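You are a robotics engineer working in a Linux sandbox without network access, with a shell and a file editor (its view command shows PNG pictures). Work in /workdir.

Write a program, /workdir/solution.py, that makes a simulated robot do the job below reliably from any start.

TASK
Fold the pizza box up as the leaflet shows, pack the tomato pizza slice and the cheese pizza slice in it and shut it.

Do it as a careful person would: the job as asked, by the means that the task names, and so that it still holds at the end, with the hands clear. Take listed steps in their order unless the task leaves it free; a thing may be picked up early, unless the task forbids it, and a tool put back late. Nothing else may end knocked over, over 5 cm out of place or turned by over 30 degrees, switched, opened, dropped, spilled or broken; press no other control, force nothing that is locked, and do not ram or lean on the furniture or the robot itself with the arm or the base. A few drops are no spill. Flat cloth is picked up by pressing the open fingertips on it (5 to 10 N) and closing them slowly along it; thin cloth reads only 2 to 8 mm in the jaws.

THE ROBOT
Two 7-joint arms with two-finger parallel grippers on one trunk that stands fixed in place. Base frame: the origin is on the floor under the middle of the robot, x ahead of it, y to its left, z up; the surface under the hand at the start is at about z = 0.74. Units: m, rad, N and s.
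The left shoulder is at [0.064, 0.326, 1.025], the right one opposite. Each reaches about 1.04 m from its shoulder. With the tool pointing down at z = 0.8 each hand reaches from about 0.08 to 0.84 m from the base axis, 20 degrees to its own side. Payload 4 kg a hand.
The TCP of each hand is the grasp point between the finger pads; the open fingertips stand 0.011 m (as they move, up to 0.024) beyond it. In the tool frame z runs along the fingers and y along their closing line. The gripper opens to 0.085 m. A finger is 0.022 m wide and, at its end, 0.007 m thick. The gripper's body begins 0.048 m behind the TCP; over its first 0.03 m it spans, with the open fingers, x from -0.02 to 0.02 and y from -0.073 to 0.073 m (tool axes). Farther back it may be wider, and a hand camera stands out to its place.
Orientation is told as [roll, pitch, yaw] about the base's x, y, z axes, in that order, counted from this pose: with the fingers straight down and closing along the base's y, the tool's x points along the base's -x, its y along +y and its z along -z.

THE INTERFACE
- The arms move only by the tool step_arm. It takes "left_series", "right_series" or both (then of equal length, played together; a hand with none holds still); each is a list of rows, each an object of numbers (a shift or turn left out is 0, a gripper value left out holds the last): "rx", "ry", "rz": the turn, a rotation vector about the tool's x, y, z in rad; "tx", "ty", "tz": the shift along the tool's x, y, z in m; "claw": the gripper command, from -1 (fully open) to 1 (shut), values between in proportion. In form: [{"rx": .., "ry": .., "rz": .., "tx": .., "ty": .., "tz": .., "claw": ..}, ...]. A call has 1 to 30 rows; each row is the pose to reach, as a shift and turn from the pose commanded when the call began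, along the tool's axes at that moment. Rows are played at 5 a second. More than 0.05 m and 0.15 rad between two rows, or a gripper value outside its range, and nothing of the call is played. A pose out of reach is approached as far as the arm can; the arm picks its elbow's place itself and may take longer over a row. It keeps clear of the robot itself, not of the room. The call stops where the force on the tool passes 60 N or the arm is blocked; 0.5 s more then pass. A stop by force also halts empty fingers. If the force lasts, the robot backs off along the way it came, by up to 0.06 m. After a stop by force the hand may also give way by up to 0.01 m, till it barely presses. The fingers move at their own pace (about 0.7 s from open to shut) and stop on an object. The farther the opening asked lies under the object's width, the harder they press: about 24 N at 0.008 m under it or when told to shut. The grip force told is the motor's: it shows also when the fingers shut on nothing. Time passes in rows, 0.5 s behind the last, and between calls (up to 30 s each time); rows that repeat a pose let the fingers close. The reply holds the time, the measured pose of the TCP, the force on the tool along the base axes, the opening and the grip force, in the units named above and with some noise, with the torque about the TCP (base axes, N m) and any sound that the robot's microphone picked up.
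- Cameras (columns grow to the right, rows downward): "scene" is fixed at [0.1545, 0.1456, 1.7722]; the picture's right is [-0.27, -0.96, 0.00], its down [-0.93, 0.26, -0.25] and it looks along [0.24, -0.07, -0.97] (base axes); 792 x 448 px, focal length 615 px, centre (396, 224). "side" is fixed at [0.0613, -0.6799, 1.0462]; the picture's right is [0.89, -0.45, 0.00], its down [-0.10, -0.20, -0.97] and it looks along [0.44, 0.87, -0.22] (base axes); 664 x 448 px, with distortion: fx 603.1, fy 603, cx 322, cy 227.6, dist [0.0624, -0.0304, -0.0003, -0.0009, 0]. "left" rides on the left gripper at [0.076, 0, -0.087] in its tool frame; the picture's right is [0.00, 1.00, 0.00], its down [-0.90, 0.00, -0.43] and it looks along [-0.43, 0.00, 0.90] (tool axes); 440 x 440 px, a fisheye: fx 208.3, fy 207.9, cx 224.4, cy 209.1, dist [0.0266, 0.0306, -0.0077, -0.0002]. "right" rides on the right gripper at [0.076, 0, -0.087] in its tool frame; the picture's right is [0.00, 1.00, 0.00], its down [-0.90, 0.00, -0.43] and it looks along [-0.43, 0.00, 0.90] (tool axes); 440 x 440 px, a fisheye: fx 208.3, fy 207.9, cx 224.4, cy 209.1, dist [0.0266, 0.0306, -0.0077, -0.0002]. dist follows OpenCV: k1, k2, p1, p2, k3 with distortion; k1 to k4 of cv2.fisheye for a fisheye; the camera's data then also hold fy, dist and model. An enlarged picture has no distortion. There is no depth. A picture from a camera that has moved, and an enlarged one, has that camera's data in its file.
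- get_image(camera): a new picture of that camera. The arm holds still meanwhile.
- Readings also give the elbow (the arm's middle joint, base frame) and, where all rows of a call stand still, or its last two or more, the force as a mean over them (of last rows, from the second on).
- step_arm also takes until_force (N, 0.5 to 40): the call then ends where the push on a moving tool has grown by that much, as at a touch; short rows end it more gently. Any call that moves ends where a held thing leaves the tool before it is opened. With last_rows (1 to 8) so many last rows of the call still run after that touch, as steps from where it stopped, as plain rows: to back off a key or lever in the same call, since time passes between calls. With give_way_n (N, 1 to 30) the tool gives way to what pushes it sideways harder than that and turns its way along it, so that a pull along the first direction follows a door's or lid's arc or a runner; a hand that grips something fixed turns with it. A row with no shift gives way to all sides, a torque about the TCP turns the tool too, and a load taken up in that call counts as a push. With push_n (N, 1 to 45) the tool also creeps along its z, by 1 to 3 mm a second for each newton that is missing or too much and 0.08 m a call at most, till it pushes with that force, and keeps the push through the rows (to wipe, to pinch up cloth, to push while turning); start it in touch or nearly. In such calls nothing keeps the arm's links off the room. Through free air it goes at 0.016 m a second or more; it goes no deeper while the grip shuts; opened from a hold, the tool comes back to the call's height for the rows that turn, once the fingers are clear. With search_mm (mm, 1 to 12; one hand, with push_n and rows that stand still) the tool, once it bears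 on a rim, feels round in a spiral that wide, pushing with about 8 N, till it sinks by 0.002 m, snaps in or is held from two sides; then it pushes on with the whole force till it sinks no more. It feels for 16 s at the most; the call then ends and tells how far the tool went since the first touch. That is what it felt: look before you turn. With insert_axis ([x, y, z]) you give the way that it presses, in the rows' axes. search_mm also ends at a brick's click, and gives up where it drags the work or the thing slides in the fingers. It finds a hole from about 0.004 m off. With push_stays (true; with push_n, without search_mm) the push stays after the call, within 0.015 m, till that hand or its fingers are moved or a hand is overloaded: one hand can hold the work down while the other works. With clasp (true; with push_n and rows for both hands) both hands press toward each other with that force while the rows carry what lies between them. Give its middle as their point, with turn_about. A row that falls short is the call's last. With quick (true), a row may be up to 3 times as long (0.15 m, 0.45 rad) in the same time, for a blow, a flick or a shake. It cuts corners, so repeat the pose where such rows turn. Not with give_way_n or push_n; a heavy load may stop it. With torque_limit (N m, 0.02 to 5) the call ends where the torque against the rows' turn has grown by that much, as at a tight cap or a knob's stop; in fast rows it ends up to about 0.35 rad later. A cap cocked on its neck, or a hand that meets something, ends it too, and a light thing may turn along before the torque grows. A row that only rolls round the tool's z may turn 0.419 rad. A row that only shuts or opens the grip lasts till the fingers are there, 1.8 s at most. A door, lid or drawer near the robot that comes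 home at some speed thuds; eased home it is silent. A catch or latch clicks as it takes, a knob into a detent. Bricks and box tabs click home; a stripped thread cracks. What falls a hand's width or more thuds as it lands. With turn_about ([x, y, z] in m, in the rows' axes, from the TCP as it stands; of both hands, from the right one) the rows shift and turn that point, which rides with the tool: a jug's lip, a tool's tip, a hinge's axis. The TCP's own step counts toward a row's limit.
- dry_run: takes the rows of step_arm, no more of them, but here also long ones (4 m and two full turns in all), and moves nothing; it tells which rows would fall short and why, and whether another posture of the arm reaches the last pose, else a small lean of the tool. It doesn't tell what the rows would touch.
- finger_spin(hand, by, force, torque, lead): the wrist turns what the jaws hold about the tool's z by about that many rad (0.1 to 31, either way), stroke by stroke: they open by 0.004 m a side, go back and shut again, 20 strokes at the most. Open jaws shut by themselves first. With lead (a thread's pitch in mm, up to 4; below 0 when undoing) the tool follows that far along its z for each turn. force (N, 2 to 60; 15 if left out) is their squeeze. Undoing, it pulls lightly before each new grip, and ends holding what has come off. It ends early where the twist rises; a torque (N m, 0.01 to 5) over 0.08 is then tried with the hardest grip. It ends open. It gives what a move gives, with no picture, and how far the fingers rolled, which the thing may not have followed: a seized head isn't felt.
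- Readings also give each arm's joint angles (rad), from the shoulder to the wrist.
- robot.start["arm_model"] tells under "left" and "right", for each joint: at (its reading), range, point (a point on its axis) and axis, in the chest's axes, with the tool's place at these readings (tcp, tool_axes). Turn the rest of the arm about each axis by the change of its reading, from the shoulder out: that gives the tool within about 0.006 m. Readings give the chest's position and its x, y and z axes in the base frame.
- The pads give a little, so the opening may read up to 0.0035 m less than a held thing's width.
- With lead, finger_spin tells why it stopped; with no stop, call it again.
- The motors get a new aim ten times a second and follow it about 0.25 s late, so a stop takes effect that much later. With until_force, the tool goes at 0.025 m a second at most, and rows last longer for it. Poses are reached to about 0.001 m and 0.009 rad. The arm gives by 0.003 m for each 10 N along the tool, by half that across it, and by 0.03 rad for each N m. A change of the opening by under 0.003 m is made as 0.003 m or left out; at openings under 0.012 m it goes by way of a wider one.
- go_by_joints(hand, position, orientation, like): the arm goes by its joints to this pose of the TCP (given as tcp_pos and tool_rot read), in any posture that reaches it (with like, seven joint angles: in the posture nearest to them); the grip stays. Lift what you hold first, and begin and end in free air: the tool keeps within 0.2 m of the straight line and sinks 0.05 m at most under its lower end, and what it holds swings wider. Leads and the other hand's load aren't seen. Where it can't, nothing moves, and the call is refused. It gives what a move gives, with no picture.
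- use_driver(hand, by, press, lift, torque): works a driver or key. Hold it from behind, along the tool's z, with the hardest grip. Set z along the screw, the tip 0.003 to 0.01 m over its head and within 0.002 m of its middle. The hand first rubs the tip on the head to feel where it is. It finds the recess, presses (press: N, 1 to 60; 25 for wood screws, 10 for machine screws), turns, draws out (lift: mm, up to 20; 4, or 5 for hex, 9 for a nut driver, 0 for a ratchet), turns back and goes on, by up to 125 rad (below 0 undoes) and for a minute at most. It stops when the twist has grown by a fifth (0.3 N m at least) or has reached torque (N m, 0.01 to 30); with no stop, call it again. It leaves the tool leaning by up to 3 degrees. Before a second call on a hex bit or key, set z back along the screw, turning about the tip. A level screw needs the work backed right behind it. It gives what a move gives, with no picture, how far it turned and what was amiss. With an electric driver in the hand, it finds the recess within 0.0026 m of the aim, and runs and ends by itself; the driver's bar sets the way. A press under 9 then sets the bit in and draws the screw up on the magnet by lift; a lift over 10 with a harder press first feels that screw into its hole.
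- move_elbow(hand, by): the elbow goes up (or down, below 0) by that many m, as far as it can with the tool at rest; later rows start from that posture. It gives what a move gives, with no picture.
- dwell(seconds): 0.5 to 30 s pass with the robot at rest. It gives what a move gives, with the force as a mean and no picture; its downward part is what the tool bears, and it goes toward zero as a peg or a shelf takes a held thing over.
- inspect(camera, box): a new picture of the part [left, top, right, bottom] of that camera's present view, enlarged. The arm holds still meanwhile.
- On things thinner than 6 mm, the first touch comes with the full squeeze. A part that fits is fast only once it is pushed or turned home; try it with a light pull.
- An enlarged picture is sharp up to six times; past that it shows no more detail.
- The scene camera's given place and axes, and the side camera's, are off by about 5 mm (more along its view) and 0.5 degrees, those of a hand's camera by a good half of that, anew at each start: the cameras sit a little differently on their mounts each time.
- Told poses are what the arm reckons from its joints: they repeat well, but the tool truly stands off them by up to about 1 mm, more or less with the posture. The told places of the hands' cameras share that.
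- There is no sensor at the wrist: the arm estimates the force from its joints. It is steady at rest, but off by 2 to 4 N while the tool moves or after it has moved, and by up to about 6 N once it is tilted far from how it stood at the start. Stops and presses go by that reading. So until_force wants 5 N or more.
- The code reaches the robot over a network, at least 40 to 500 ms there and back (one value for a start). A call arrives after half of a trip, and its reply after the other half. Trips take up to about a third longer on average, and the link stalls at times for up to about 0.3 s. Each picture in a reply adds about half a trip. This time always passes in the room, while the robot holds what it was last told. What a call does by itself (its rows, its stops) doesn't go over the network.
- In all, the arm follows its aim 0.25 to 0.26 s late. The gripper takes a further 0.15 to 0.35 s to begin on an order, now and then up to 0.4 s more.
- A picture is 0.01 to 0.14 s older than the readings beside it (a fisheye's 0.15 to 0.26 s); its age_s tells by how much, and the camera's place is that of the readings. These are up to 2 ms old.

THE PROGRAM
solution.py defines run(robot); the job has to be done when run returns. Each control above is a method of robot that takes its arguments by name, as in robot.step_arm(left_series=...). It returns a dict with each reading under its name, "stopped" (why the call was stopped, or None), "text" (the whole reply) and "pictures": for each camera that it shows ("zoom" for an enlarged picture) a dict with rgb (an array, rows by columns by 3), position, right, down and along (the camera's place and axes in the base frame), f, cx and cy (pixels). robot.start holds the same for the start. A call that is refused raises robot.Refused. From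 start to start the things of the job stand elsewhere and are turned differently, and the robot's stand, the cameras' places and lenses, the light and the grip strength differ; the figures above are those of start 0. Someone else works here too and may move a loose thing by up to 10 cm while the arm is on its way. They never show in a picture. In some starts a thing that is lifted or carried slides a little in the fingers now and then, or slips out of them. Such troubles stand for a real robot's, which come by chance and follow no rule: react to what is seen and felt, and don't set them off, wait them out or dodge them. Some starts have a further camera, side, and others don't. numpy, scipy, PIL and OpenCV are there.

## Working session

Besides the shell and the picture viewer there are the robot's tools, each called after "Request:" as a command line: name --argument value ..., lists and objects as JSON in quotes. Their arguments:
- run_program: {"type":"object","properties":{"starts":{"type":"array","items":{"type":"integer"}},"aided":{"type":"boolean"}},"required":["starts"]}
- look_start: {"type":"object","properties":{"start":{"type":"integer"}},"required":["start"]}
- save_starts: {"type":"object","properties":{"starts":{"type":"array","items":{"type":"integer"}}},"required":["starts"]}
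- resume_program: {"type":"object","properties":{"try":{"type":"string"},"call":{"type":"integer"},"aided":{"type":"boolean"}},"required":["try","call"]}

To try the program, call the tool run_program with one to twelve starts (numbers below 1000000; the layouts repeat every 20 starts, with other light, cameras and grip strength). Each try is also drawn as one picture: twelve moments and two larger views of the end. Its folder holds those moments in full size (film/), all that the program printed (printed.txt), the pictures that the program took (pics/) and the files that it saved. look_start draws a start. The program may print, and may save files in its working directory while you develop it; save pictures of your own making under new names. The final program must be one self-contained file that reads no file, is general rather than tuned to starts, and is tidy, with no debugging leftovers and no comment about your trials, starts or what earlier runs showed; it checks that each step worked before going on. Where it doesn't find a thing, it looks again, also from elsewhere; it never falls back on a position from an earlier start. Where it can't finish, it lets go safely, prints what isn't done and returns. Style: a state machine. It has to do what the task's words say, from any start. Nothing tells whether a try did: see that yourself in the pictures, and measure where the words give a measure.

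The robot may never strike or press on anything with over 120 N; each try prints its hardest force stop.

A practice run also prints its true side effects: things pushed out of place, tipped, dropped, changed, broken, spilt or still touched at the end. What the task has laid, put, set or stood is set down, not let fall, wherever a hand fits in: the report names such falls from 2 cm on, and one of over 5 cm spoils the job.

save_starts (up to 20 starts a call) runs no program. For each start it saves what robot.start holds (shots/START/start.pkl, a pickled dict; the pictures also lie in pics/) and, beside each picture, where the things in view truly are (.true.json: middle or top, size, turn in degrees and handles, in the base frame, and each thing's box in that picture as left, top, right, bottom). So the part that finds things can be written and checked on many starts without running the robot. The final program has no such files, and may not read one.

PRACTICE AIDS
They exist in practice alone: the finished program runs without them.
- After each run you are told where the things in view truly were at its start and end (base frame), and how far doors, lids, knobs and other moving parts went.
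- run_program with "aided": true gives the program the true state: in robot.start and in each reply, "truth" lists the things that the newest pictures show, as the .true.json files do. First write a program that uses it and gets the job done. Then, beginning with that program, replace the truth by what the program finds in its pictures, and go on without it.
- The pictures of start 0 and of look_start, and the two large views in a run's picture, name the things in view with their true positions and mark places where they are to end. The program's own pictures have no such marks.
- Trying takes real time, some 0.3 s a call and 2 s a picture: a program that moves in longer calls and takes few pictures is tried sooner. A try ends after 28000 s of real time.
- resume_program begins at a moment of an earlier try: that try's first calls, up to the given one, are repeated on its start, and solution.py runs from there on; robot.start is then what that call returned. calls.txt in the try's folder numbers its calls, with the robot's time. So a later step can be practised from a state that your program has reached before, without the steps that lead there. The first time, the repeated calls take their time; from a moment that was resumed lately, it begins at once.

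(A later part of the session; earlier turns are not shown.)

```bash
cd /workdir; cat p/1_motion.py; cat p/4_states.py; cat p/d_dev.py
```

```text
"""Fold a pizza box, pack two slices in it and shut it.

Lengths are in mm and angles in degrees. The box frame has its origin on the table under the middle
of the base panel, +Y toward the lid and +X toward the side that is farther from the robot.
"""
import re
from collections import Counter, namedtuple
from contextlib import suppress
from enum import Enum

import cv2
import numpy as np
from scipy import ndimage
from scipy.spatial.transform import Rotation

X, Y, Z = np.eye(3)
TABLE = 740.0
DOWN = np.diag([-1.0, 1.0, -1.0])


class Trouble(Exception):
    """A step did not go as planned."""


def cos(angle):
    return np.cos(np.radians(angle))


def sin(angle):
    return np.sin(np.radians(angle))


def spin(axis, angle):
    """The matrix of a turn about a unit axis."""
    return cv2.Rodrigues(np.asarray(axis, float) * np.radians(angle))[0]


def rotvec(matrix):
    return Rotation.from_matrix(matrix).as_rotvec()


def unit(vector):
    return vector / np.linalg.norm(vector)


def tool(camera, lean_x=0.0, lean_y=0.0):
    """Tool axes with the fingers down, the camera toward an azimuth and the wrist leaning toward +X and +Y."""
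    up = unit(np.array([np.tan(np.radians(lean_x)), np.tan(np.radians(lean_y)), 1.0]))
    axis = np.cross(Z, up)
    lean = Rotation.from_rotvec(axis / np.sinc(np.arccos(up[2]) / np.pi)).as_matrix()
    return lean @ spin(Z, camera - 180) @ DOWN


def tip_length(opening):
    """How far the fingertips stand beyond the TCP."""
    return np.interp(opening, [0, 10, 20, 30, 40, 50, 60, 70, 85],
                     [23.8, 24.3, 24.3, 23.7, 22.5, 20.9, 18.7, 16.0, 10.9])


Aim = namedtuple('Aim', 'point axes opening')


def shifted(aim, shift):
    return aim._replace(point=aim.point + shift)


class Frame:
    """A level frame on the table; it makes hand poses from places given in it."""

    def __init__(self, x, y, yaw, z=TABLE):
        self.origin = np.array([x, y, z], float)
        self.yaw = yaw
        self.axes = spin(Z, yaw)

    def world(self, points):
        return np.asarray(points, float) @ self.axes.T + self.origin

    def local(self, points):
        return (np.asarray(points, float) - self.origin) @ self.axes

    def tips(self, point, axes, opening):
        """The middle between the two fingertips at a point."""
        return Aim(self.world(point - axes[:, 2] * tip_length(opening)), self.axes @ axes, opening)

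    def transfer(self, aim, other):
        """The aim that stands in another frame as the given one stands in this."""
        return Aim(other.world(self.local(aim.point)), other.axes @ self.axes.T @ aim.axes, aim.opening)

    def pad(self, point, axes, opening, side):
        """The inner tip edge of the finger that lies toward `side` at a point."""
        toward = axes[:, 1] * np.sign(axes[:, 1] @ side)
        return self.tips(point - toward * opening / 2, axes, opening)


ROBOT = Frame(0, 0, 0)


# ---------------------------------------------------------------- moving the arms

class Hand:
    """One hand: its last command and its readings."""

    def __init__(self, rig, name):
        self.rig, self.name = rig, name
        self.aim = Aim(self.point, self.axes, min(85.0, self.opening))

    def read(self, key):
        return np.array(self.rig.reply[f'{self.name}_{key}'])

    @property
    def point(self):
        return self.read('tcp_pos') * 1000

    @property
    def axes(self):
        return Rotation.from_euler('xyz', self.read('tool_rot')).as_matrix() @ DOWN

    @property
    def opening(self):
        return float(self.read('opening')) * 1000

    @property
    def give(self):
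        """How far the hand has been pushed off its commanded place."""
        return self.point - self.aim.point

    def go(self, *way, **options):
        return self.rig.move({self: way}, **options)

    def grip(self, opening):
        self.go(self.aim._replace(opening=opening), rest=4)


def split(start, way, step, turn):
    """Rows from a start through the aims of a way, none longer than step and turn."""
    rows = []
    for aim in way:
        shift, twist = aim.point - start.point, rotvec(start.axes.T @ aim.axes)
        count = int(np.ceil(max(np.linalg.norm(shift) / step, np.linalg.norm(twist) / np.radians(turn), 1e-6)))
        for part in np.arange(1, count + 1) / count:
            axes = start.axes @ Rotation.from_rotvec(twist * part).as_matrix()
            rows.append(Aim(start.point + shift * part, axes, aim.opening))
        start = aim
    return rows


class Rig:
    """Both arms, moved through lists of aims."""

    def __init__(self, robot):
        self.robot, self.reply = robot, robot.start
        self.left, self.right = self.hands = Hand(self, 'left'), Hand(self, 'right')
        self.clicks = 0

    def call(self, name, **arguments):
        try:
            self.reply = getattr(self.robot, name)(**arguments)
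        except self.robot.Refused as refusal:
            raise Trouble(f'{name} was refused: {refusal}') from None
        self.clicks += str(self.reply.get('heard', '')).count('click')
        return self.reply['stopped']

    def dwell(self, seconds):
        self.call('dwell', seconds=seconds)

    def send(self, rows, **options):
        """Play one call of rows and return why it stopped, if it did."""
        for hand, aims in rows.items():
            series = options[f'{hand.name}_series'] = []
            for aim in aims:
                shift = (aim.point - hand.aim.point) @ hand.aim.axes / 1000
                twist = rotvec(hand.aim.axes.T @ aim.axes)
                claw = np.clip(1 - aim.opening / 42.5, -1, 1)
                series.append(dict(zip(('tx', 'ty', 'tz', 'rx', 'ry', 'rz', 'claw'),
                                       map(float, (*shift, *twist, claw)))))
        stopped = self.call('step_arm', **options)
        for hand, aims in rows.items():
            hand.aim = aims[-1]
        short = [hand for hand in rows if np.linalg.norm(hand.give) > 30
                 or np.linalg.norm(rotvec(hand.aim.axes.T @ hand.axes)) > 0.12]
        for hand in self.hands if stopped else short:
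            hand.aim = Aim(hand.point, hand.axes, hand.aim.opening)
        if short and not stopped:
            raise Trouble(f'the {short[0].name} hand fell short of its pose')
        return stopped

    def move(self, ways, step=40.0, turn=7.5, rest=0, held=lambda: True, **options):
        """Move the hands along their ways together; tell whether a touch ended the move early.

        Card that springs off a finger stops a call like a dropped load, and a stop relaxes both arms.
        As long as `held` says that no load is lost, the idle hand takes up its press again and the move goes on.
        """
        rows = {hand: split(hand.aim, way, step, turn) for hand, way in ways.items()}
        idle = {hand: hand.aim for hand in self.hands if hand not in ways}
        count = max(map(len, rows.values())) + rest
        rows = {hand: aims + aims[-1:] * (count - len(aims)) for hand, aims in rows.items()}
        while any(rows.values()):
            stopped = self.send({hand: aims[:30] for hand, aims in rows.items()}, **options)
            if not held():
                raise Trouble('the load has slipped out of the fingers')
            if not stopped:
                rows = {hand: aims[30:] for hand, aims in rows.items()}
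                continue
            if 'left the tool' not in stopped and 'until_force' in options:
                return True
            if 'left the tool' not in stopped:
                raise Trouble(stopped)
            for hand, aim in idle.items():
                if np.linalg.norm(aim.point - hand.aim.point) > 2:
                    self.send({hand: split(hand.aim, [aim], 6, turn)})
            row = re.search(r'row (\d+)', stopped)
            rows = {hand: aims[min(int(row.group(1)) if row else 30, len(aims)) - 1:] for hand, aims in rows.items()}
            leads = {hand: split(hand.aim, aims[:1], step, turn) for hand, aims in rows.items()}
            count = max(map(len, leads.values()))
            rows = {hand: leads[hand] + aims[:1] * (count - len(leads[hand])) + aims[1:]
                    for hand, aims in rows.items()}
        return False

    def swing(self, hand, aim, posture):
        """Go to an aim by the joints, in the posture nearest to the given one."""
        orientation = Rotation.from_matrix(aim.axes @ DOWN).as_euler('xyz')
        self.call('go_by_joints', hand=hand.name, position=(aim.point / 1000).tolist(),
                  orientation=orientation.tolist(), like=list(posture))
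        hand.aim = aim._replace(opening=hand.aim.opening)


# ---------------------------------------------------------------- the state machine

class State(Enum):
    FIND = 'finding the blank'
    PLACE = 'sliding the box to where there is room'
    FAR_SIDE = 'folding up the far side wall'
    NEAR_SIDE = 'folding up the near side wall'
    FRONT_EARS = 'folding in the front ears'
    BACK_EARS = 'folding in the back ears'
    FRONT = 'rolling the front wall over and locking it'
    BACK = 'folding up the back wall'
    FAR_WING = "folding the lid's far wing"
    NEAR_WING = "folding the lid's near wing"
    FLAP = "folding the lid's flap"
    PACK = 'packing the two slices'
    SHUT = 'shutting the lid'


ORDER = (State.FIND, State.PLACE, State.FAR_SIDE, State.NEAR_SIDE, State.FRONT_EARS, State.BACK_EARS, State.FRONT,
         State.PLACE, State.BACK, State.FAR_WING, State.NEAR_WING, State.FLAP, State.PACK, State.SHUT)
Step = namedtuple('Step', 'act done guesses tries', defaults=((), 4))


def steps(job):
    """For each state its action, the check that it has worked and the ways in which the box may then be folded."""
    def fold(act, name, least):
        return Step(act, lambda: job.box.folds[name] > least, [{name: angle} for angle in (0, 40, 75, 110)])

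    return {
        State.FIND: Step(job.calibrate, lambda: job.calibrated),
        State.PLACE: Step(job.make_room, job.has_room, tries=9),
        State.FAR_SIDE: fold(lambda: job.fold_side('far'), 'far side', 82),
        State.NEAR_SIDE: fold(lambda: job.fold_side('near'), 'near side', 82),
        State.FRONT_EARS: Step(lambda: job.fold_ears('front'), lambda: not job.open_ears('front')),
        State.BACK_EARS: Step(lambda: job.fold_ears('back'), lambda: not job.open_ears('back')),
        State.FRONT: Step(job.fold_front, lambda: job.box.folds['front wall'] > 80 and job.is_tray(),
                          [dict.fromkeys(FRONT, angle) for angle in (0, 30, 55, 90)]),
        State.BACK: Step(job.fold_back, lambda: job.box.folds['back wall'] > 20, [{'back wall': 0}, {'back wall': 30}]),
        State.FAR_WING: fold(lambda: job.fold_lid_panel('far wing'), 'far wing', 90),
        State.NEAR_WING: fold(lambda: job.fold_lid_panel('near wing'), 'near wing', 90),
        State.FLAP: fold(lambda: job.fold_lid_panel('flap'), 'flap', 45),
        State.PACK: Step(job.pack_slice, lambda: len(job.packed()) >= 2, tries=6),
        State.SHUT: Step(job.shut, lambda: job.box.folds['lid'] > 84,
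                         [{'back wall': 90, 'lid': 90}, {'back wall': 60, 'lid': 50}, {'back wall': 30, 'lid': 0}], 1),
    }


def attempt(job, state, step):
    """Act once and look at what has come of it."""
    try:
        step.act()
    except Trouble as trouble:
        print(f'Trouble while {state.value}: {trouble}')
        job.let_go()
    if job.calibrated:
        job.look(step.guesses)


def run(robot):
    job = Job(robot)
    table, waiting, tries = steps(job), list(ORDER), Counter()
    try:
        while waiting:
            state, step = waiting[0], table[waiting[0]]
            if step.done():
                waiting.pop(0)
            elif job.upset and state is not State.PLACE:
                job.upset = False
                waiting.insert(0, State.PLACE)
            elif tries[state] < step.tries:
                tries[state] += 1
                attempt(job, state, step)
            else:
                raise Trouble(f'{state.value} did not work in {step.tries} tries')
        job.park()
        print('The box is folded, packed and shut.')
    except Trouble as trouble:
        print(f'Giving up: {trouble}. Not done: ' + '; '.join(state.value for state in waiting) + '.')
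        with suppress(Trouble):
            job.let_go()


# ================================================================ development overlay
import time as _time
np.set_printoptions(precision=1, suppress=True, linewidth=200)
TRUE = {'far side': 'right side', 'near side': 'left side', 'far front ear': 'right front ear', 'near front ear': 'left front ear',
        'far back ear': 'right back ear', 'near back ear': 'left back ear', 'far wing': 'right lid wing', 'near wing': 'left lid wing', 'flap': 'lid flap'}
SHORT = dict(zip(NAMES, 'base fw top in bw lid flap fS fFE fBE fW nS nFE nBE nW'.split()))
T = {}
def show(folds): return ' '.join(f'{SHORT[n]}={v:.0f}' for n, v in folds.items() if abs(v) > 0.6)
def truth_box(old):
    if 'pizza box' not in T: return old
    c = np.array(T['pizza box']['centre']) * 1000; yaw = T['pizza box']['yaw']
    folds = {n: T['pizza box ' + TRUE.get(n, n)]['now'] for n in NAMES[1:] if 'pizza box ' + TRUE.get(n, n) in T}
    ax = [np.array(T[k]['axis']) for k in ('pizza box back wall',) if k in T]
    yaw = (yaw - old.yaw + 90) % 180 - 90 + old.yaw
    return Box(c[0], c[1], yaw, old.folds | folds)
PIC = [0]
def _view(self, camera):
    r = self.rig.robot.get_image(camera=camera)
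    if self.rig.reply['time'] != PIC[0]: T.clear()
    PIC[0] = self.rig.reply['time']
    for e in r.get('truth', []): T[e['name']] = e
    if 'truth' in r:
        import json
        b = truth_box(self.box)
        with open('views.jsonl', 'a') as f: f.write(json.dumps(dict(camera=camera, position=list(map(float, r['pictures'][camera]['position'])), tag=TAG[0], pose=b.pose.tolist(), folds=b.folds, truth=r['truth'], guess=[self.box.pose.tolist(), self.box.folds], mount=self.mounts[camera].tolist())) + '\n')
    return View(r['pictures'][camera], self.mounts[camera])
Job.view = _view
TAG = ['']
def tell(job, tag, cams=()):
    if cams: T.clear()
    for c in cams: job.view(c)
    b = truth_box(job.box)
    print(f'[{job.rig.reply["time"]:.0f}s] {tag}: true', b.pose, 'tilt', T.get('pizza box', {}).get('tilt'), 'est-true', job.box.pose - b.pose, show(b.folds), 'clicks', job.rig.clicks)
    return b
def hull(aim):
    w = aim.opening / 2; L = tip_length(aim.opening); k = 45 + 28 * aim.opening / 85
    return [((-11, -w - 12.5, L - 37), (11, w + 12.5, L)), ((-20, -k, -48), (20, k, L - 37)), ((-38, -38, -200), (38, 38, -48)), ((38, -20, -107), (96, 20, -70))]
def gap(a, b):
    best = 1e9
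    for lo, hi in hull(a):
        g = np.stack(np.meshgrid(*[np.linspace(l, h, int((h - l) / 12) + 2) for l, h in zip(lo, hi)]), -1).reshape(-1, 3)
        p = (g @ a.axes.T + a.point - b.point) @ b.axes
        for lo2, hi2 in hull(b): best = min(best, np.linalg.norm(np.maximum(np.maximum(lo2 - p, p - hi2), 0), axis=1).min())
    return best
_send = Rig.send
def send(self, rows, **options):
    stopped = _send(self, rows, **options)
    if stopped and 'left the tool' not in stopped: print('   STOP', TAG[0], stopped[:70])
    if JOB[0]:
        import traceback
        who = [f for f in traceback.extract_stack() if f.name not in ('go', 'move', 'send', 'logged', 'grip')][-1]
        with open('moves.txt', 'a') as f: f.write(f'{self.reply["time"]:.1f} {TAG[0]} {who.name}:{who.lineno} {"".join(h.name[0] for h in rows)}{state_line(self)} {(stopped or "")[:60]} {self.reply.get("heard") or ""}\n')
    return stopped
Rig.send = send
_press = Job.press
def press(self, hand, aim, force):
    f0 = hand.read('wrist_force'); _press(self, hand, aim, force)
    print('   press', hand.name, f'depth {(aim.point - hand.aim.point)[2]:.1f}', 'F', hand.read('wrist_force') - f0, 'give', hand.give)
Job.press = press
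_measure = measure
def measure(box, views, guesses=()):
    b, share = _measure(box, views, guesses)
    t = truth_box(b)
    if len(views) == 1: print(f'   glance {share:.2f}', b.pose - box.pose, 'true-est', t.pose - box.pose)
    elif box.folds['base'] and share < .6: print(f'   (tipped {share:.2f})')
    else: print(f'[{JOB[0].rig.reply["time"]:.0f}s] {TAG[0]} {share:.2f} at', b.pose, 'err', b.pose - t.pose, '| true', show(t.folds), '| off', show({n: b.folds[n] - t.folds[n] for n in t.folds if abs(b.folds[n] - t.folds[n]) > 3 and 'ear' not in n.split()}), 'clicks', JOB[0].rig.clicks)
    return b, share
_attempt = attempt; JOB = [None]
def attempt(job, state, step):
    TAG[0] = state.name; JOB[0] = job; _attempt(job, state, step)
    if state.name == 'FIND': print('   mounts', *job.mounts.values())
    if state.name == 'PLACE':
        best = job.room.best_place(*job.needs())
        print('   best', best, f'{job.room.cost(best, *job.needs()):.1f} now {job.room.cost(job.box.pose, *job.needs()):.1f}')
    if 'EARS' in state.name: print('   ears', [ear_angle(job.views, job.box, n) for n in NAMES if 'ear' in n.split()])
    if state.name == 'PACK':
        print('   packed', [(job.box.local(s.frame.origin)[:2], s.frame.yaw, round(float(s.merit), 2)) for s in job.packed()], [(n[0], job.box.local(np.array(e['centre']) * 1000), e['yaw'], e['tilt']) for n, e in T.items() if 'slice' in n])
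    if state.name == 'SHUT':
        b = job.box
        job.rig.move({job.left: [b.tips((0, 150, 90), tool(90), 85)], job.right: [b.tips((0, -120, 90), tool(-90), 85)]}, rest=1); job.view('left'); job.view('right')
        job.rig.move({job.left: [b.tips((-80, 20, 90), tool(180), 85)], job.right: [b.tips((100, -120, 150), tool(-45), 85)]}, rest=1); job.view('left'); job.view('right')
        job.hover()
_loose = loose_slices
def loose_slices(*a):
    r = _loose(*a)
    print('   loose', [(s.frame.origin[:2], s.frame.yaw, round(float(s.merit), 2)) for s in r], [(n[0], e['centre'], e['yaw'], e['tilt']) for n, e in T.items() if 'slice' in n]); return r
_grasp = Job.grasp_slice
def grasp(self, frame):
    _grasp(self, frame); print('   grasp', self.right.opening, self.right.read('gripper_force'))
Job.grasp_slice = grasp
_call = Rig.call
def call(self, name, **a):
    r = _call(self, name, **a)
    if self.reply.get('heard'): print('   heard', TAG[0], self.reply['heard'])
    return r
def state_line(rig):
    b = JOB[0].box; s = ''
    for h in rig.hands:
        tip = b.local(h.point + h.axes[:, 2] * tip_length(h.opening))
        s += f' {h.name[0].upper()} {tip} w{h.opening:.0f} g{h.give @ b.axes} F{(h.read("wrist_force") @ b.axes).round()}'
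    return re.sub(r' +', ' ', s).replace('[ ', '[')
Rig.call = call

def resumed(robot, pose, folds, mounts=None, clicks=0):
    job = Job(robot); JOB[0] = job; job.box = Box(*pose, folds); job.calibrated = True; job.rig.clicks = clicks
    for m, v in zip(job.mounts.values(), mounts or ()): m[:] = v
    return job
def trace(job, cams=('scene',), zoom=None):
    """log every move"""
    _move = Rig.move
    def move(self, ways, **k):
        r = _move(self, ways, **k); b = job.box
        for c in cams: job.view(c)
        t = truth_box(b); s = f'{self.reply["time"]:.0f}s'
        for h in self.hands:
            tip = b.local(h.point + h.axes[:, 2] * tip_length(h.opening))
            s += f' {h.name[0].upper() if h in ways else h.name[0]} {tip} w{h.opening:.0f} g{h.give @ b.axes} F{(h.read("wrist_force") @ b.axes).round()}'
        print(s, '|', b.local(t.origin)[:2], show({n: v for n, v in t.folds.items() if abs(v - b.folds[n]) > 2.5}))
        return r
    Rig.move = move
TRAYF = {'far side': 88, 'near side': 88, 'far front ear': 87, 'near front ear': 87, 'far back ear': 87, 'near back ear': 87}
_lift = Job.lift_edge
def lift_edge(self, hand, *a):
    go = hand.go; log = []
    def logged(*w, **k):
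        r = go(*w, **k)
        if k: log.append(f'{(hand.give @ self.box.axes @ a[2]):.1f}/{(hand.read("wrist_force") @ self.box.axes @ a[2]):.0f}N')
        return r
    hand.go = logged
    try: _lift(self, hand, *a)
    finally:
        del hand.go; self.view('scene'); t = truth_box(self.box)
        print('   lift', hand.name, *log, 'box', self.box.local(t.origin)[:2], show({n: v for n, v in t.folds.items() if abs(v - self.box.folds[n]) > 2.5 and 'ear' not in n.split()}))
Job.lift_edge = lift_edge
```

```bash
cd /workdir; ls runs | tail -5; ls runs/062*
```

```text
062_start28
062_start29
062_start32
062_start33
062_start34
runs/062_start27:
calls.txt
film
film.png
moves.txt
pics
printed.txt
solution.py
views.jsonl

runs/062_start28:
calls.txt
film
film.png
moves.txt
pics
printed.txt
solution.py
views.jsonl

runs/062_start29:
calls.txt
film
film.png
moves.txt
pics
printed.txt
solution.py
views.jsonl

runs/062_start32:
calls.txt
film
film.png
moves.txt
pics
printed.txt
solution.py
views.jsonl

runs/062_start33:
calls.txt
film
film.png
moves.txt
pics
printed.txt
solution.py
views.jsonl

runs/062_start34:
calls.txt
film
film.png
moves.txt
pics
printed.txt
solution.py
views.jsonl
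```

```bash
cd /workdir; cat p/2_sight.py
```

```text
# ---------------------------------------------------------------- the box

CARD = 3.0
Panel = namedtuple('Panel', 'parent outward hinge outline')


def across(half):
    """An outline made of a half and its mirror image."""
    return half + [(-x, y) for x, y in reversed(half)]


def blank():
    """The panels of the flat blank, parents first; each folds up about a crease at `hinge` along `outward`.

    The base counts as a panel that tips up off the table about its back crease.
    """
    panels = {
        'base': Panel('table', -Y, -86.5, across([(81.5, -86.5), (81.5, 86.5)])),
        'front wall': Panel('base', -Y, 86.5, across([(82.7, -86.5), (82.7, -134.6)])),
        'wall top': Panel('front wall', -Y, 134.6, across([(82.7, -134.6), (82.7, -141.2)])),
        'inner wall': Panel('wall top', -Y, 141.2, across([(78.5, -141.2), (75.5, -186.7), (62, -186.7),
                                                            (60, -189.7), (30, -189.7), (28, -186.7)])),
        'back wall': Panel('base', Y, 86.5, across([(81.5, 86.5), (81.5, 134.6)])),
        'lid': Panel('back wall', Y, 134.6, across([(77.2, 134.6), (77.2, 298)])),
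        'flap': Panel('lid', Y, 298, across([(72, 298), (60, 337.6)])),
    }
    for name, sign in (('far', 1), ('near', -1)):
        def side(*corners):
            return [(sign * x, y) for x, y in corners]
        panels[f'{name} side'] = Panel('base', sign * X, 81.5, side(
            (81.5, -83.2), (129.5, -83.2), (129.5, 83.2), (81.5, 83.2)))
        panels[f'{name} front ear'] = Panel(f'{name} side', -Y, 83.2, side(
            (84.5, -83.2), (84.5, -142.6), (117.7, -142.6), (127.8, -122.6), (127.8, -83.2)))
        panels[f'{name} back ear'] = Panel(f'{name} side', Y, 83.2, side(
            (84.5, 83.2), (84.5, 139.1), (117.5, 139.1), (127.8, 118.3), (127.8, 83.2)))
        panels[f'{name} wing'] = Panel('lid', sign * X, 77.2, side(
            (77.2, 140), (99, 154), (117, 185), (117, 276.3), (77.2, 291.3)))
    return panels


PANELS = blank()
NAMES = list(PANELS)


def rim_samples(spacing=6.0):
    """Points round both faces of every panel, each with its panel's number and the direction of its edge."""
    samples = []
    for number, panel in enumerate(PANELS.values()):
        corners = np.array([(x, y, 0.0) for x, y in panel.outline])
        for start, end in zip(corners, np.roll(corners, -1, axis=0)):
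            count = int(np.ceil(np.linalg.norm(end - start) / spacing))
            for step in range(count):
                for face in (0, CARD):
                    point = start + (end - start) * step / count + Z * face
                    samples.append((number, point, unit(end - start), step > 0))
    return map(np.array, zip(*samples))


OWNER, RIM, TANGENT, OFF_CORNER = rim_samples()


class Box(Frame):
    """Where the box stands and how far each of its creases is folded."""

    def __init__(self, x, y, yaw, folds=None):
        super().__init__(x, y, yaw)
        self.pose = np.array([x, y, yaw], float)
        self.folds = dict.fromkeys(NAMES, 0.0) | (folds or {})

    def folded(self, folds):
        return Box(*self.pose, self.folds | folds)

    def stances(self):
        """The ways in which the box can rest: on its base or, with the lid sprung halfway up, on that lid."""
        sprung = self.folds['back wall']
        return [self.folded({'base': angle}) for angle in ((0, sprung) if 15 < sprung < 50 else (0,))]

    def placements(self):
        """For each panel the turn and shift that take it from the flat blank to where it is in the room."""
        placed = {'table': (self.axes, self.origin)}
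        for name, angle in self.folds.items():
            panel = PANELS[name]
            turn = spin(np.cross(panel.outward, Z), angle)
            crease = panel.outward * panel.hinge + Z * CARD / 2
            outer_turn, outer_shift = placed[panel.parent]
            placed[name] = outer_turn @ turn, outer_turn @ (crease - turn @ crease) + outer_shift
        return [np.array(parts[1:]) for parts in zip(*placed.values())]

    def rim(self, nudge=0.0):
        turns, shifts = self.placements()
        return np.einsum('nij,nj->ni', turns[OWNER], RIM + TANGENT * nudge) + shifts[OWNER]


# ---------------------------------------------------------------- seeing

class View:
    """A picture and its camera; `mount` is the camera's shift and turn off its told place."""

    def __init__(self, picture, mount):
        self.picture, self.mount = picture, mount
        self.position = np.array(picture['position']) * 1000
        self.axes = np.column_stack([picture[key] for key in ('right', 'down', 'along')])
        self.rgb = cv2.GaussianBlur(np.asarray(picture['rgb'], np.float32), (0, 0), 0.7)

    def project(self, points):
        picture = self.picture
        local = ((points - self.position - self.mount[6:]) @ self.axes - self.mount[:3]) @ spin(self.mount[3:6], 1)
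        flat = local[..., :2] / np.maximum(local[..., 2:], 1.0)
        if picture.get('model') == 'fisheye':
            radius = np.linalg.norm(flat, axis=-1, keepdims=True) + 1e-9
            angle = np.arctan(radius)
            flat = flat / radius * angle * np.polyval([*picture['dist'][::-1], 1], angle ** 2)
        return flat * [picture['f'], picture.get('fy', picture['f'])] + [picture['cx'], picture['cy']]

    def colours(self, pixels):
        pixels = pixels.astype(np.float32)
        return cv2.remap(self.rgb, pixels[..., 0], pixels[..., 1], cv2.INTER_LINEAR)


def tan(rgb):
    """How yellow a colour is, whatever its brightness: about 0.2 for card and 0 for the table."""
    return (rgb[..., 1] - rgb[..., 2]) / (rgb[..., 1] + rgb[..., 2] + 10)


def outline(view, box, zoom=3):
    """The rim samples that lie on the box's outline in a view, their pixels and the outward normals there."""
    pixels = view.project(box.rim())
    height, width = view.rgb.shape[:2]
    mask = np.zeros((height * zoom, width * zoom), np.uint8)
    for number in range(len(NAMES)):
        bottom, top = (np.round(pixels[OWNER == number][face::2] * zoom).astype(np.int32) for face in (0, 1))
        for face in (bottom, top, np.vstack([bottom, bottom[:1], top[:1], top[::-1]])):
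            cv2.fillPoly(mask, [face], 1)

    def covered(places):
        return ndimage.map_coordinates(mask, places.T[::-1] * zoom, order=0, cval=1) > 0

    along = view.project(box.rim(1.0)) - pixels
    length = np.linalg.norm(along, axis=1, keepdims=True) + 1e-9
    normals = along[:, ::-1] * [1, -1] / length
    normals[covered(pixels + normals * 2)] *= -1
    free = OFF_CORNER & covered(pixels - normals * 2)
    for gap in (0.6, 2, 4):
        free &= ~covered(pixels + normals * gap)
    return np.flatnonzero(free), pixels[free], normals[free]


def card_edges(view, pixels, normals, reach):
    """How far along its normal each pixel is from where card ends, and whether such an edge was seen at all."""
    steps = np.arange(-reach - 2, reach + 2.1, 0.5)
    colours = view.colours(pixels[:, None] + normals[:, None] * steps[:, None])
    yellow, brightness = colours[..., 1] - colours[..., 2], colours[..., 1]
    drop = (yellow[:, 2:-6] - yellow[:, 6:-2]) / (brightness[:, :-8] + 10)
    clean = ((tan(colours[:, :-8]) > 0.09) & (tan(colours[:, 8:]) < 0.6 * tan(colours[:, :-8]))
             & (brightness[:, 8:] > 0.45 * brightness[:, :-8]))
    best = np.argmax(drop * clean * (1 - 0.4 * np.abs(steps[4:-4]) / reach), axis=1)
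    near = np.clip(best[:, None] + np.arange(-3, 4), 0, drop.shape[1] - 1)
    weights = np.maximum(np.take_along_axis(yellow[:, 2:-6] - yellow[:, 6:-2], near, 1), 1e-3) ** 2
    rows = np.arange(len(best))
    return np.average(steps[4:-4][near], axis=1, weights=weights), clean[rows, best] & (drop[rows, best] > 0.07)


def fit(box, views, slack=None, mounts=(), reaches=(14, 10, 7, 5, 3, 3)):
    """Fit the box's outline to the card's edges in the views.

    The folds named in `slack` may change by about so many degrees, and the given camera mounts are fitted too.
    Gives the box and the share of its outline that lies on an edge.
    """
    slack = slack or {}
    expected = np.concatenate([box.pose, [box.folds[name] for name in slack], *mounts])
    spread = np.concatenate([[50, 50, 20], list(slack.values()), np.tile([3, 3, 6, 0.3, 0.3, 0.3, 0.5, 0.5, 0.5], len(mounts))])

    def build(values):
        for mount, new in zip(mounts, values[3 + len(slack):].reshape(-1, 9)):
            mount[:] = new
        return Box(*values[:3], box.folds | dict(zip(slack, values[3:])))

    values = expected.copy()
    for reach in reaches:
        found, total = [], 0
        for view in views:
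            samples, pixels, normals = outline(view, build(values))
            if len(samples):
                offsets, seen = card_edges(view, pixels, normals, reach)
                found.append((view, samples[seen], (pixels + normals * offsets[:, None])[seen], normals[seen]))
                total += len(samples)

        def misses(values):
            rim = build(values).rim()
            return np.concatenate([np.sum((view.project(rim[samples]) - edges) * normals, axis=1)
                                   for view, samples, edges, normals in found] + [[]])

        first = misses(values)
        slopes = np.column_stack([(misses(values + step) - first) / 0.01 for step in np.eye(len(values)) * 0.01])
        change = np.zeros(len(values))
        for scale in np.linspace(reach / 2, reach / 5, 5):
            weighted = slopes.T / (1 + ((first + slopes @ change) / scale) ** 2) / 2
            change = -np.linalg.solve(weighted @ slopes + np.diag(spread ** -2.0),
                                      weighted @ first + (values - expected) / spread ** 2)
        values = values + change
    share = np.sum(np.abs(misses(values)) < 1.2) / max(total, 1)
    return build(values), share


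def measure(box, views, guesses=()):
    """Fit the box as it is thought to be folded and as in each guess; gives the fit that suits the views best."""
    slack = {name: 25 if 'ear' in name.split() else 5 for name, angle in box.folds.items() if angle}
    return max((fit(box.folded(guess), views, slack | dict.fromkeys(guess, 25)) for guess in ({}, *guesses)),
               key=lambda pair: pair[1])


def ear_angle(views, box, name):
    """The angle at which an ear's free edges show best; a folded ear is darker than the card behind it."""
    own = (OWNER == NAMES.index(name)) & OFF_CORNER & (np.abs(RIM[:, 0]) > 90) & (np.abs(RIM[:, 1]) > 90)
    angles, contrasts = np.arange(-60, 130, 2), []
    for angle in angles:
        guess = box.folded({name: angle})
        edge, middle = guess.rim()[own], guess.rim()[OWNER == NAMES.index(name)].mean(axis=0)
        contrast = 0
        for view in views:
            pixels = view.project(edge)
            normals = (view.project(guess.rim(1.0)[own]) - pixels)[:, ::-1] * [1, -1]
            normals *= np.sign(np.sum(normals * (pixels - view.project(middle)), axis=1, keepdims=True))
            normals *= 2 / (np.linalg.norm(normals, axis=1, keepdims=True) + 1e-9)
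            inner, outer = view.colours(np.stack([pixels - normals, pixels + normals]))
            step = np.log((outer[:, 2] + 10) / (inner[:, 2] + 10))
            contrast += np.mean(np.clip(step, -0.3, 0.3) * (tan(inner) > 0.1))
        contrasts.append(contrast)
    return angles[np.argmax(contrasts)]


class Plan:
    """A level patch of the room as a view shows it, resampled on a square grid."""

    def __init__(self, view, low, high, cell, z=TABLE):
        self.view, self.low, self.cell, self.z = view, np.array(low, float), cell, z
        x, y = np.meshgrid(*(np.arange(a, b, cell) for a, b in zip(low, high)))
        self.rgb = view.colours(view.project(np.stack([x, y, np.full_like(x, z)], axis=-1)))

    def cells(self, points):
        """Where points appear on the grid, as columns and rows."""
        rays = points - self.view.position
        seen = self.view.position + rays * ((self.z - self.view.position[2]) / rays[..., 2:])
        return (seen[..., :2] - self.low) / self.cell

    def shadow(self, box):
        """The cells that the box covers."""
        mask = np.zeros(self.rgb.shape[:2], np.uint8)
        cells = np.round(self.cells(box.rim())).astype(np.int32)
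        for number in range(len(NAMES)):
            cv2.fillConvexPoly(mask, cv2.convexHull(cells[OWNER == number]), 1)
        return mask


def ringed(mask, ring):
    """A pattern that takes the mean in a ring round a mask from the mean in the mask."""
    around = cv2.dilate(mask, cv2.getStructuringElement(cv2.MORPH_ELLIPSE, (2 * ring + 1,) * 2)) - mask
    return (mask / mask.sum() - around / around.sum()).astype(np.float32)


def search_box(view, box):
    """Look all over the table for a box that is folded like the given one."""
    plan = Plan(view, (0, -500), (900, 900), 4.0)
    score = np.interp(tan(plan.rgb), [0.08, 0.14, 0.34, 0.42], [0, 1, 1, 0]).astype(np.float32)
    found = []
    for yaw in range(-60, 61, 4):
        pattern = ringed(plan.shadow(Box(*box.origin[:2], yaw, box.folds)), 4)
        left, top, width, height = cv2.boundingRect(np.uint8(pattern != 0))
        merits = cv2.matchTemplate(score, pattern[top:top + height, left:left + width], cv2.TM_CCORR)
        _, merit, _, place = cv2.minMaxLoc(merits)
        found.append((merit, Box(*(box.origin[:2] + np.subtract(place, (left, top)) * plan.cell), yaw, box.folds)))
    return max(found, key=lambda pair: pair[0])[1]


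Slice = namedtuple('Slice', 'frame merit redness')
SLICE = np.array([52.0, 125.0, 18.0])
BOARD = 8.0


def match_slices(plan, score, least):
    """The places where a slice fits a score best and is bright in red and mottled, none overlapping a better one."""
    size = int(170 / plan.cell)
    corners = np.array([(1, 1, 0), (1, -1, 0), (-1, -1, 0), (-1, 1, 0)]) * SLICE / 2
    matches = []
    for yaw in range(-110, 70, 3):
        mask = np.zeros((size, size), np.uint8)
        shape = (corners @ spin(Z, yaw).T)[:, :2] / plan.cell + (size - 1) / 2
        cv2.fillConvexPoly(mask, np.round(shape * 16).astype(np.int32), 1, shift=4)
        pattern = ringed(mask, int(8 / plan.cell))
        merits = cv2.matchTemplate(score.astype(np.float32), pattern, cv2.TM_CCORR)
        for row, column in np.argwhere((merits == ndimage.maximum_filter(merits, 15)) & (merits > least)):
            patch = plan.rgb[row:row + size, column:column + size] + 10
            red, green, blue = patch[ndimage.binary_erosion(mask, iterations=int(6 / plan.cell))].T
            if np.median(red) > 0.88 * np.median(patch[pattern < 0, 0]) and np.std(np.log(red / blue)) > 0.04:
                middle = plan.low + (np.array([column, row]) + (size - 1) / 2) * plan.cell
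                redness = np.mean(np.log(red * blue / green ** 2))
                matches.append(Slice(Frame(*middle, yaw), merits[row, column], redness))
    slices = []
    for match in sorted(matches, key=lambda match: -match.merit):
        if all(np.any(np.abs(other.frame.local(match.frame.origin)) > SLICE * 0.8) for other in slices):
            slices.append(match)
    return slices


def loose_slices(view, box, middle, reach, cell):
    """The slices that lie outside the box within reach of a place: they are warmer in colour than their ground."""
    plan = Plan(view, np.subtract(middle, reach), np.add(middle, reach), cell, TABLE + BOARD + SLICE[2] * 0.6)
    red, _, blue = np.moveaxis(plan.rgb + 10, -1, 0)
    warmth = np.log(red / blue)
    pale = np.percentile(warmth[red > np.percentile(red, 60)], 25)
    return match_slices(plan, np.interp(warmth - pale, [0.1, 0.3], [0, 1]) * (1 - plan.shadow(box)), 0.6)


def packed_slices(view, box):
    """The slices that lie in the tray: they are brighter than its floor."""
    plan = Plan(view, box.origin[:2] - 150, box.origin[:2] + 150, 1.5, TABLE + CARD + SLICE[2] * 0.8)
    slices = match_slices(plan, np.log(plan.rgb[..., 0] + 10), 0.3)
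    return [found for found in slices if np.abs(box.local(found.frame.origin)[:2]).max() < 65]


class Room:
    """The free table round the box, as the overhead camera shows it."""

    def __init__(self, view, box):
        self.plan = plan = Plan(view, (100, -400), (800, 800), 2.0)
        own = cv2.dilate(plan.shadow(box), np.ones((7, 7), np.uint8)) > 0
        shade = cv2.GaussianBlur(np.log(plan.rgb + 20), (0, 0), 1.0)
        edges = (np.hypot(*np.gradient(shade, axis=(0, 1))).max(axis=-1) > 0.018) & ~own
        labels = ndimage.label(edges)[0]
        taken = edges & (np.bincount(labels.ravel())[labels] > 40)

        # The table's near edge is the last place where it gets brighter all along its length.
        rise = np.ma.masked_array(np.roll(shade, -3, 1) - np.roll(shade, 3, 1), np.dstack([own] * 3) | (plan.rgb == 0))
        brinks = np.ma.median(rise[:, :110, 2], axis=0).filled(0) > 0.25
        brink = max(np.flatnonzero(brinks).max(initial=0) - 3, 0)
        taken[:, :brink] = True

        # Food lies on a white board, which can be lost in the glare of the table.
        food = ndimage.binary_opening((plan.rgb[..., 0] > 1.45 * plan.rgb[..., 2]) & ~own, iterations=8)
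        food[:, :brink + 10] = False
        taken |= ndimage.distance_transform_edt(~food) * plan.cell < 14
        self.clearance = ndimage.distance_transform_edt(~taken) * plan.cell

    def crowding(self, poses, footprint, margin):
        """For each pose (x, y, yaw), how badly the points of a footprint crowd other things."""
        x, y, yaw = np.moveaxis(poses[..., None], -2, 0)
        places = np.stack([y + sin(yaw) * footprint[:, 0] + cos(yaw) * footprint[:, 1] - self.plan.low[1],
                           x + cos(yaw) * footprint[:, 0] - sin(yaw) * footprint[:, 1] - self.plan.low[0]])
        gaps = ndimage.map_coordinates(self.clearance, places / self.plan.cell, order=1)
        return np.sum(np.maximum(1 - gaps / margin, 0) ** 2, axis=-1)

    def cost(self, pose, footprint, awkwardness):
        return self.crowding(pose, footprint, 14) + awkwardness(Frame(*pose))

    def best_place(self, footprint, awkwardness):
        """The pose at which a footprint has room and the arms reach well."""
        poses = np.stack(np.meshgrid(np.arange(370, 500, 5.0), np.arange(40, 280, 5.0), np.arange(-14, 15, 2.0)),
                         axis=-1).reshape(-1, 3)
        return min(poses, key=lambda pose: self.cost(pose, footprint, awkwardness))

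    def best_way(self, start, goal, footprint):
        """Poses that take a footprint from a start to a goal with the least crowding."""
        swerves = np.stack(np.meshgrid(*[np.arange(-45, 46, 15.0)] * 2, np.arange(-9, 10, 4.5)), axis=-1).reshape(-1, 3)
        parts = np.linspace(0, 1, 13)[1:, None]
        ways = start + (goal - start) * parts + swerves[:, None] * 4 * parts * (1 - parts)
        costs = self.crowding(ways, footprint, 10).sum(axis=1) + np.sum((swerves / [30, 30, 6]) ** 2, axis=1)
        return ways[np.argmin(costs)]


def footprint(*corners):
    """Points round a polygon."""
    corners = np.array(corners, float)
    return np.vstack([np.linspace(start, end, int(np.linalg.norm(end - start) / 8) + 1, endpoint=False)
                      for start, end in zip(corners, np.roll(corners, -1, axis=0))])
```

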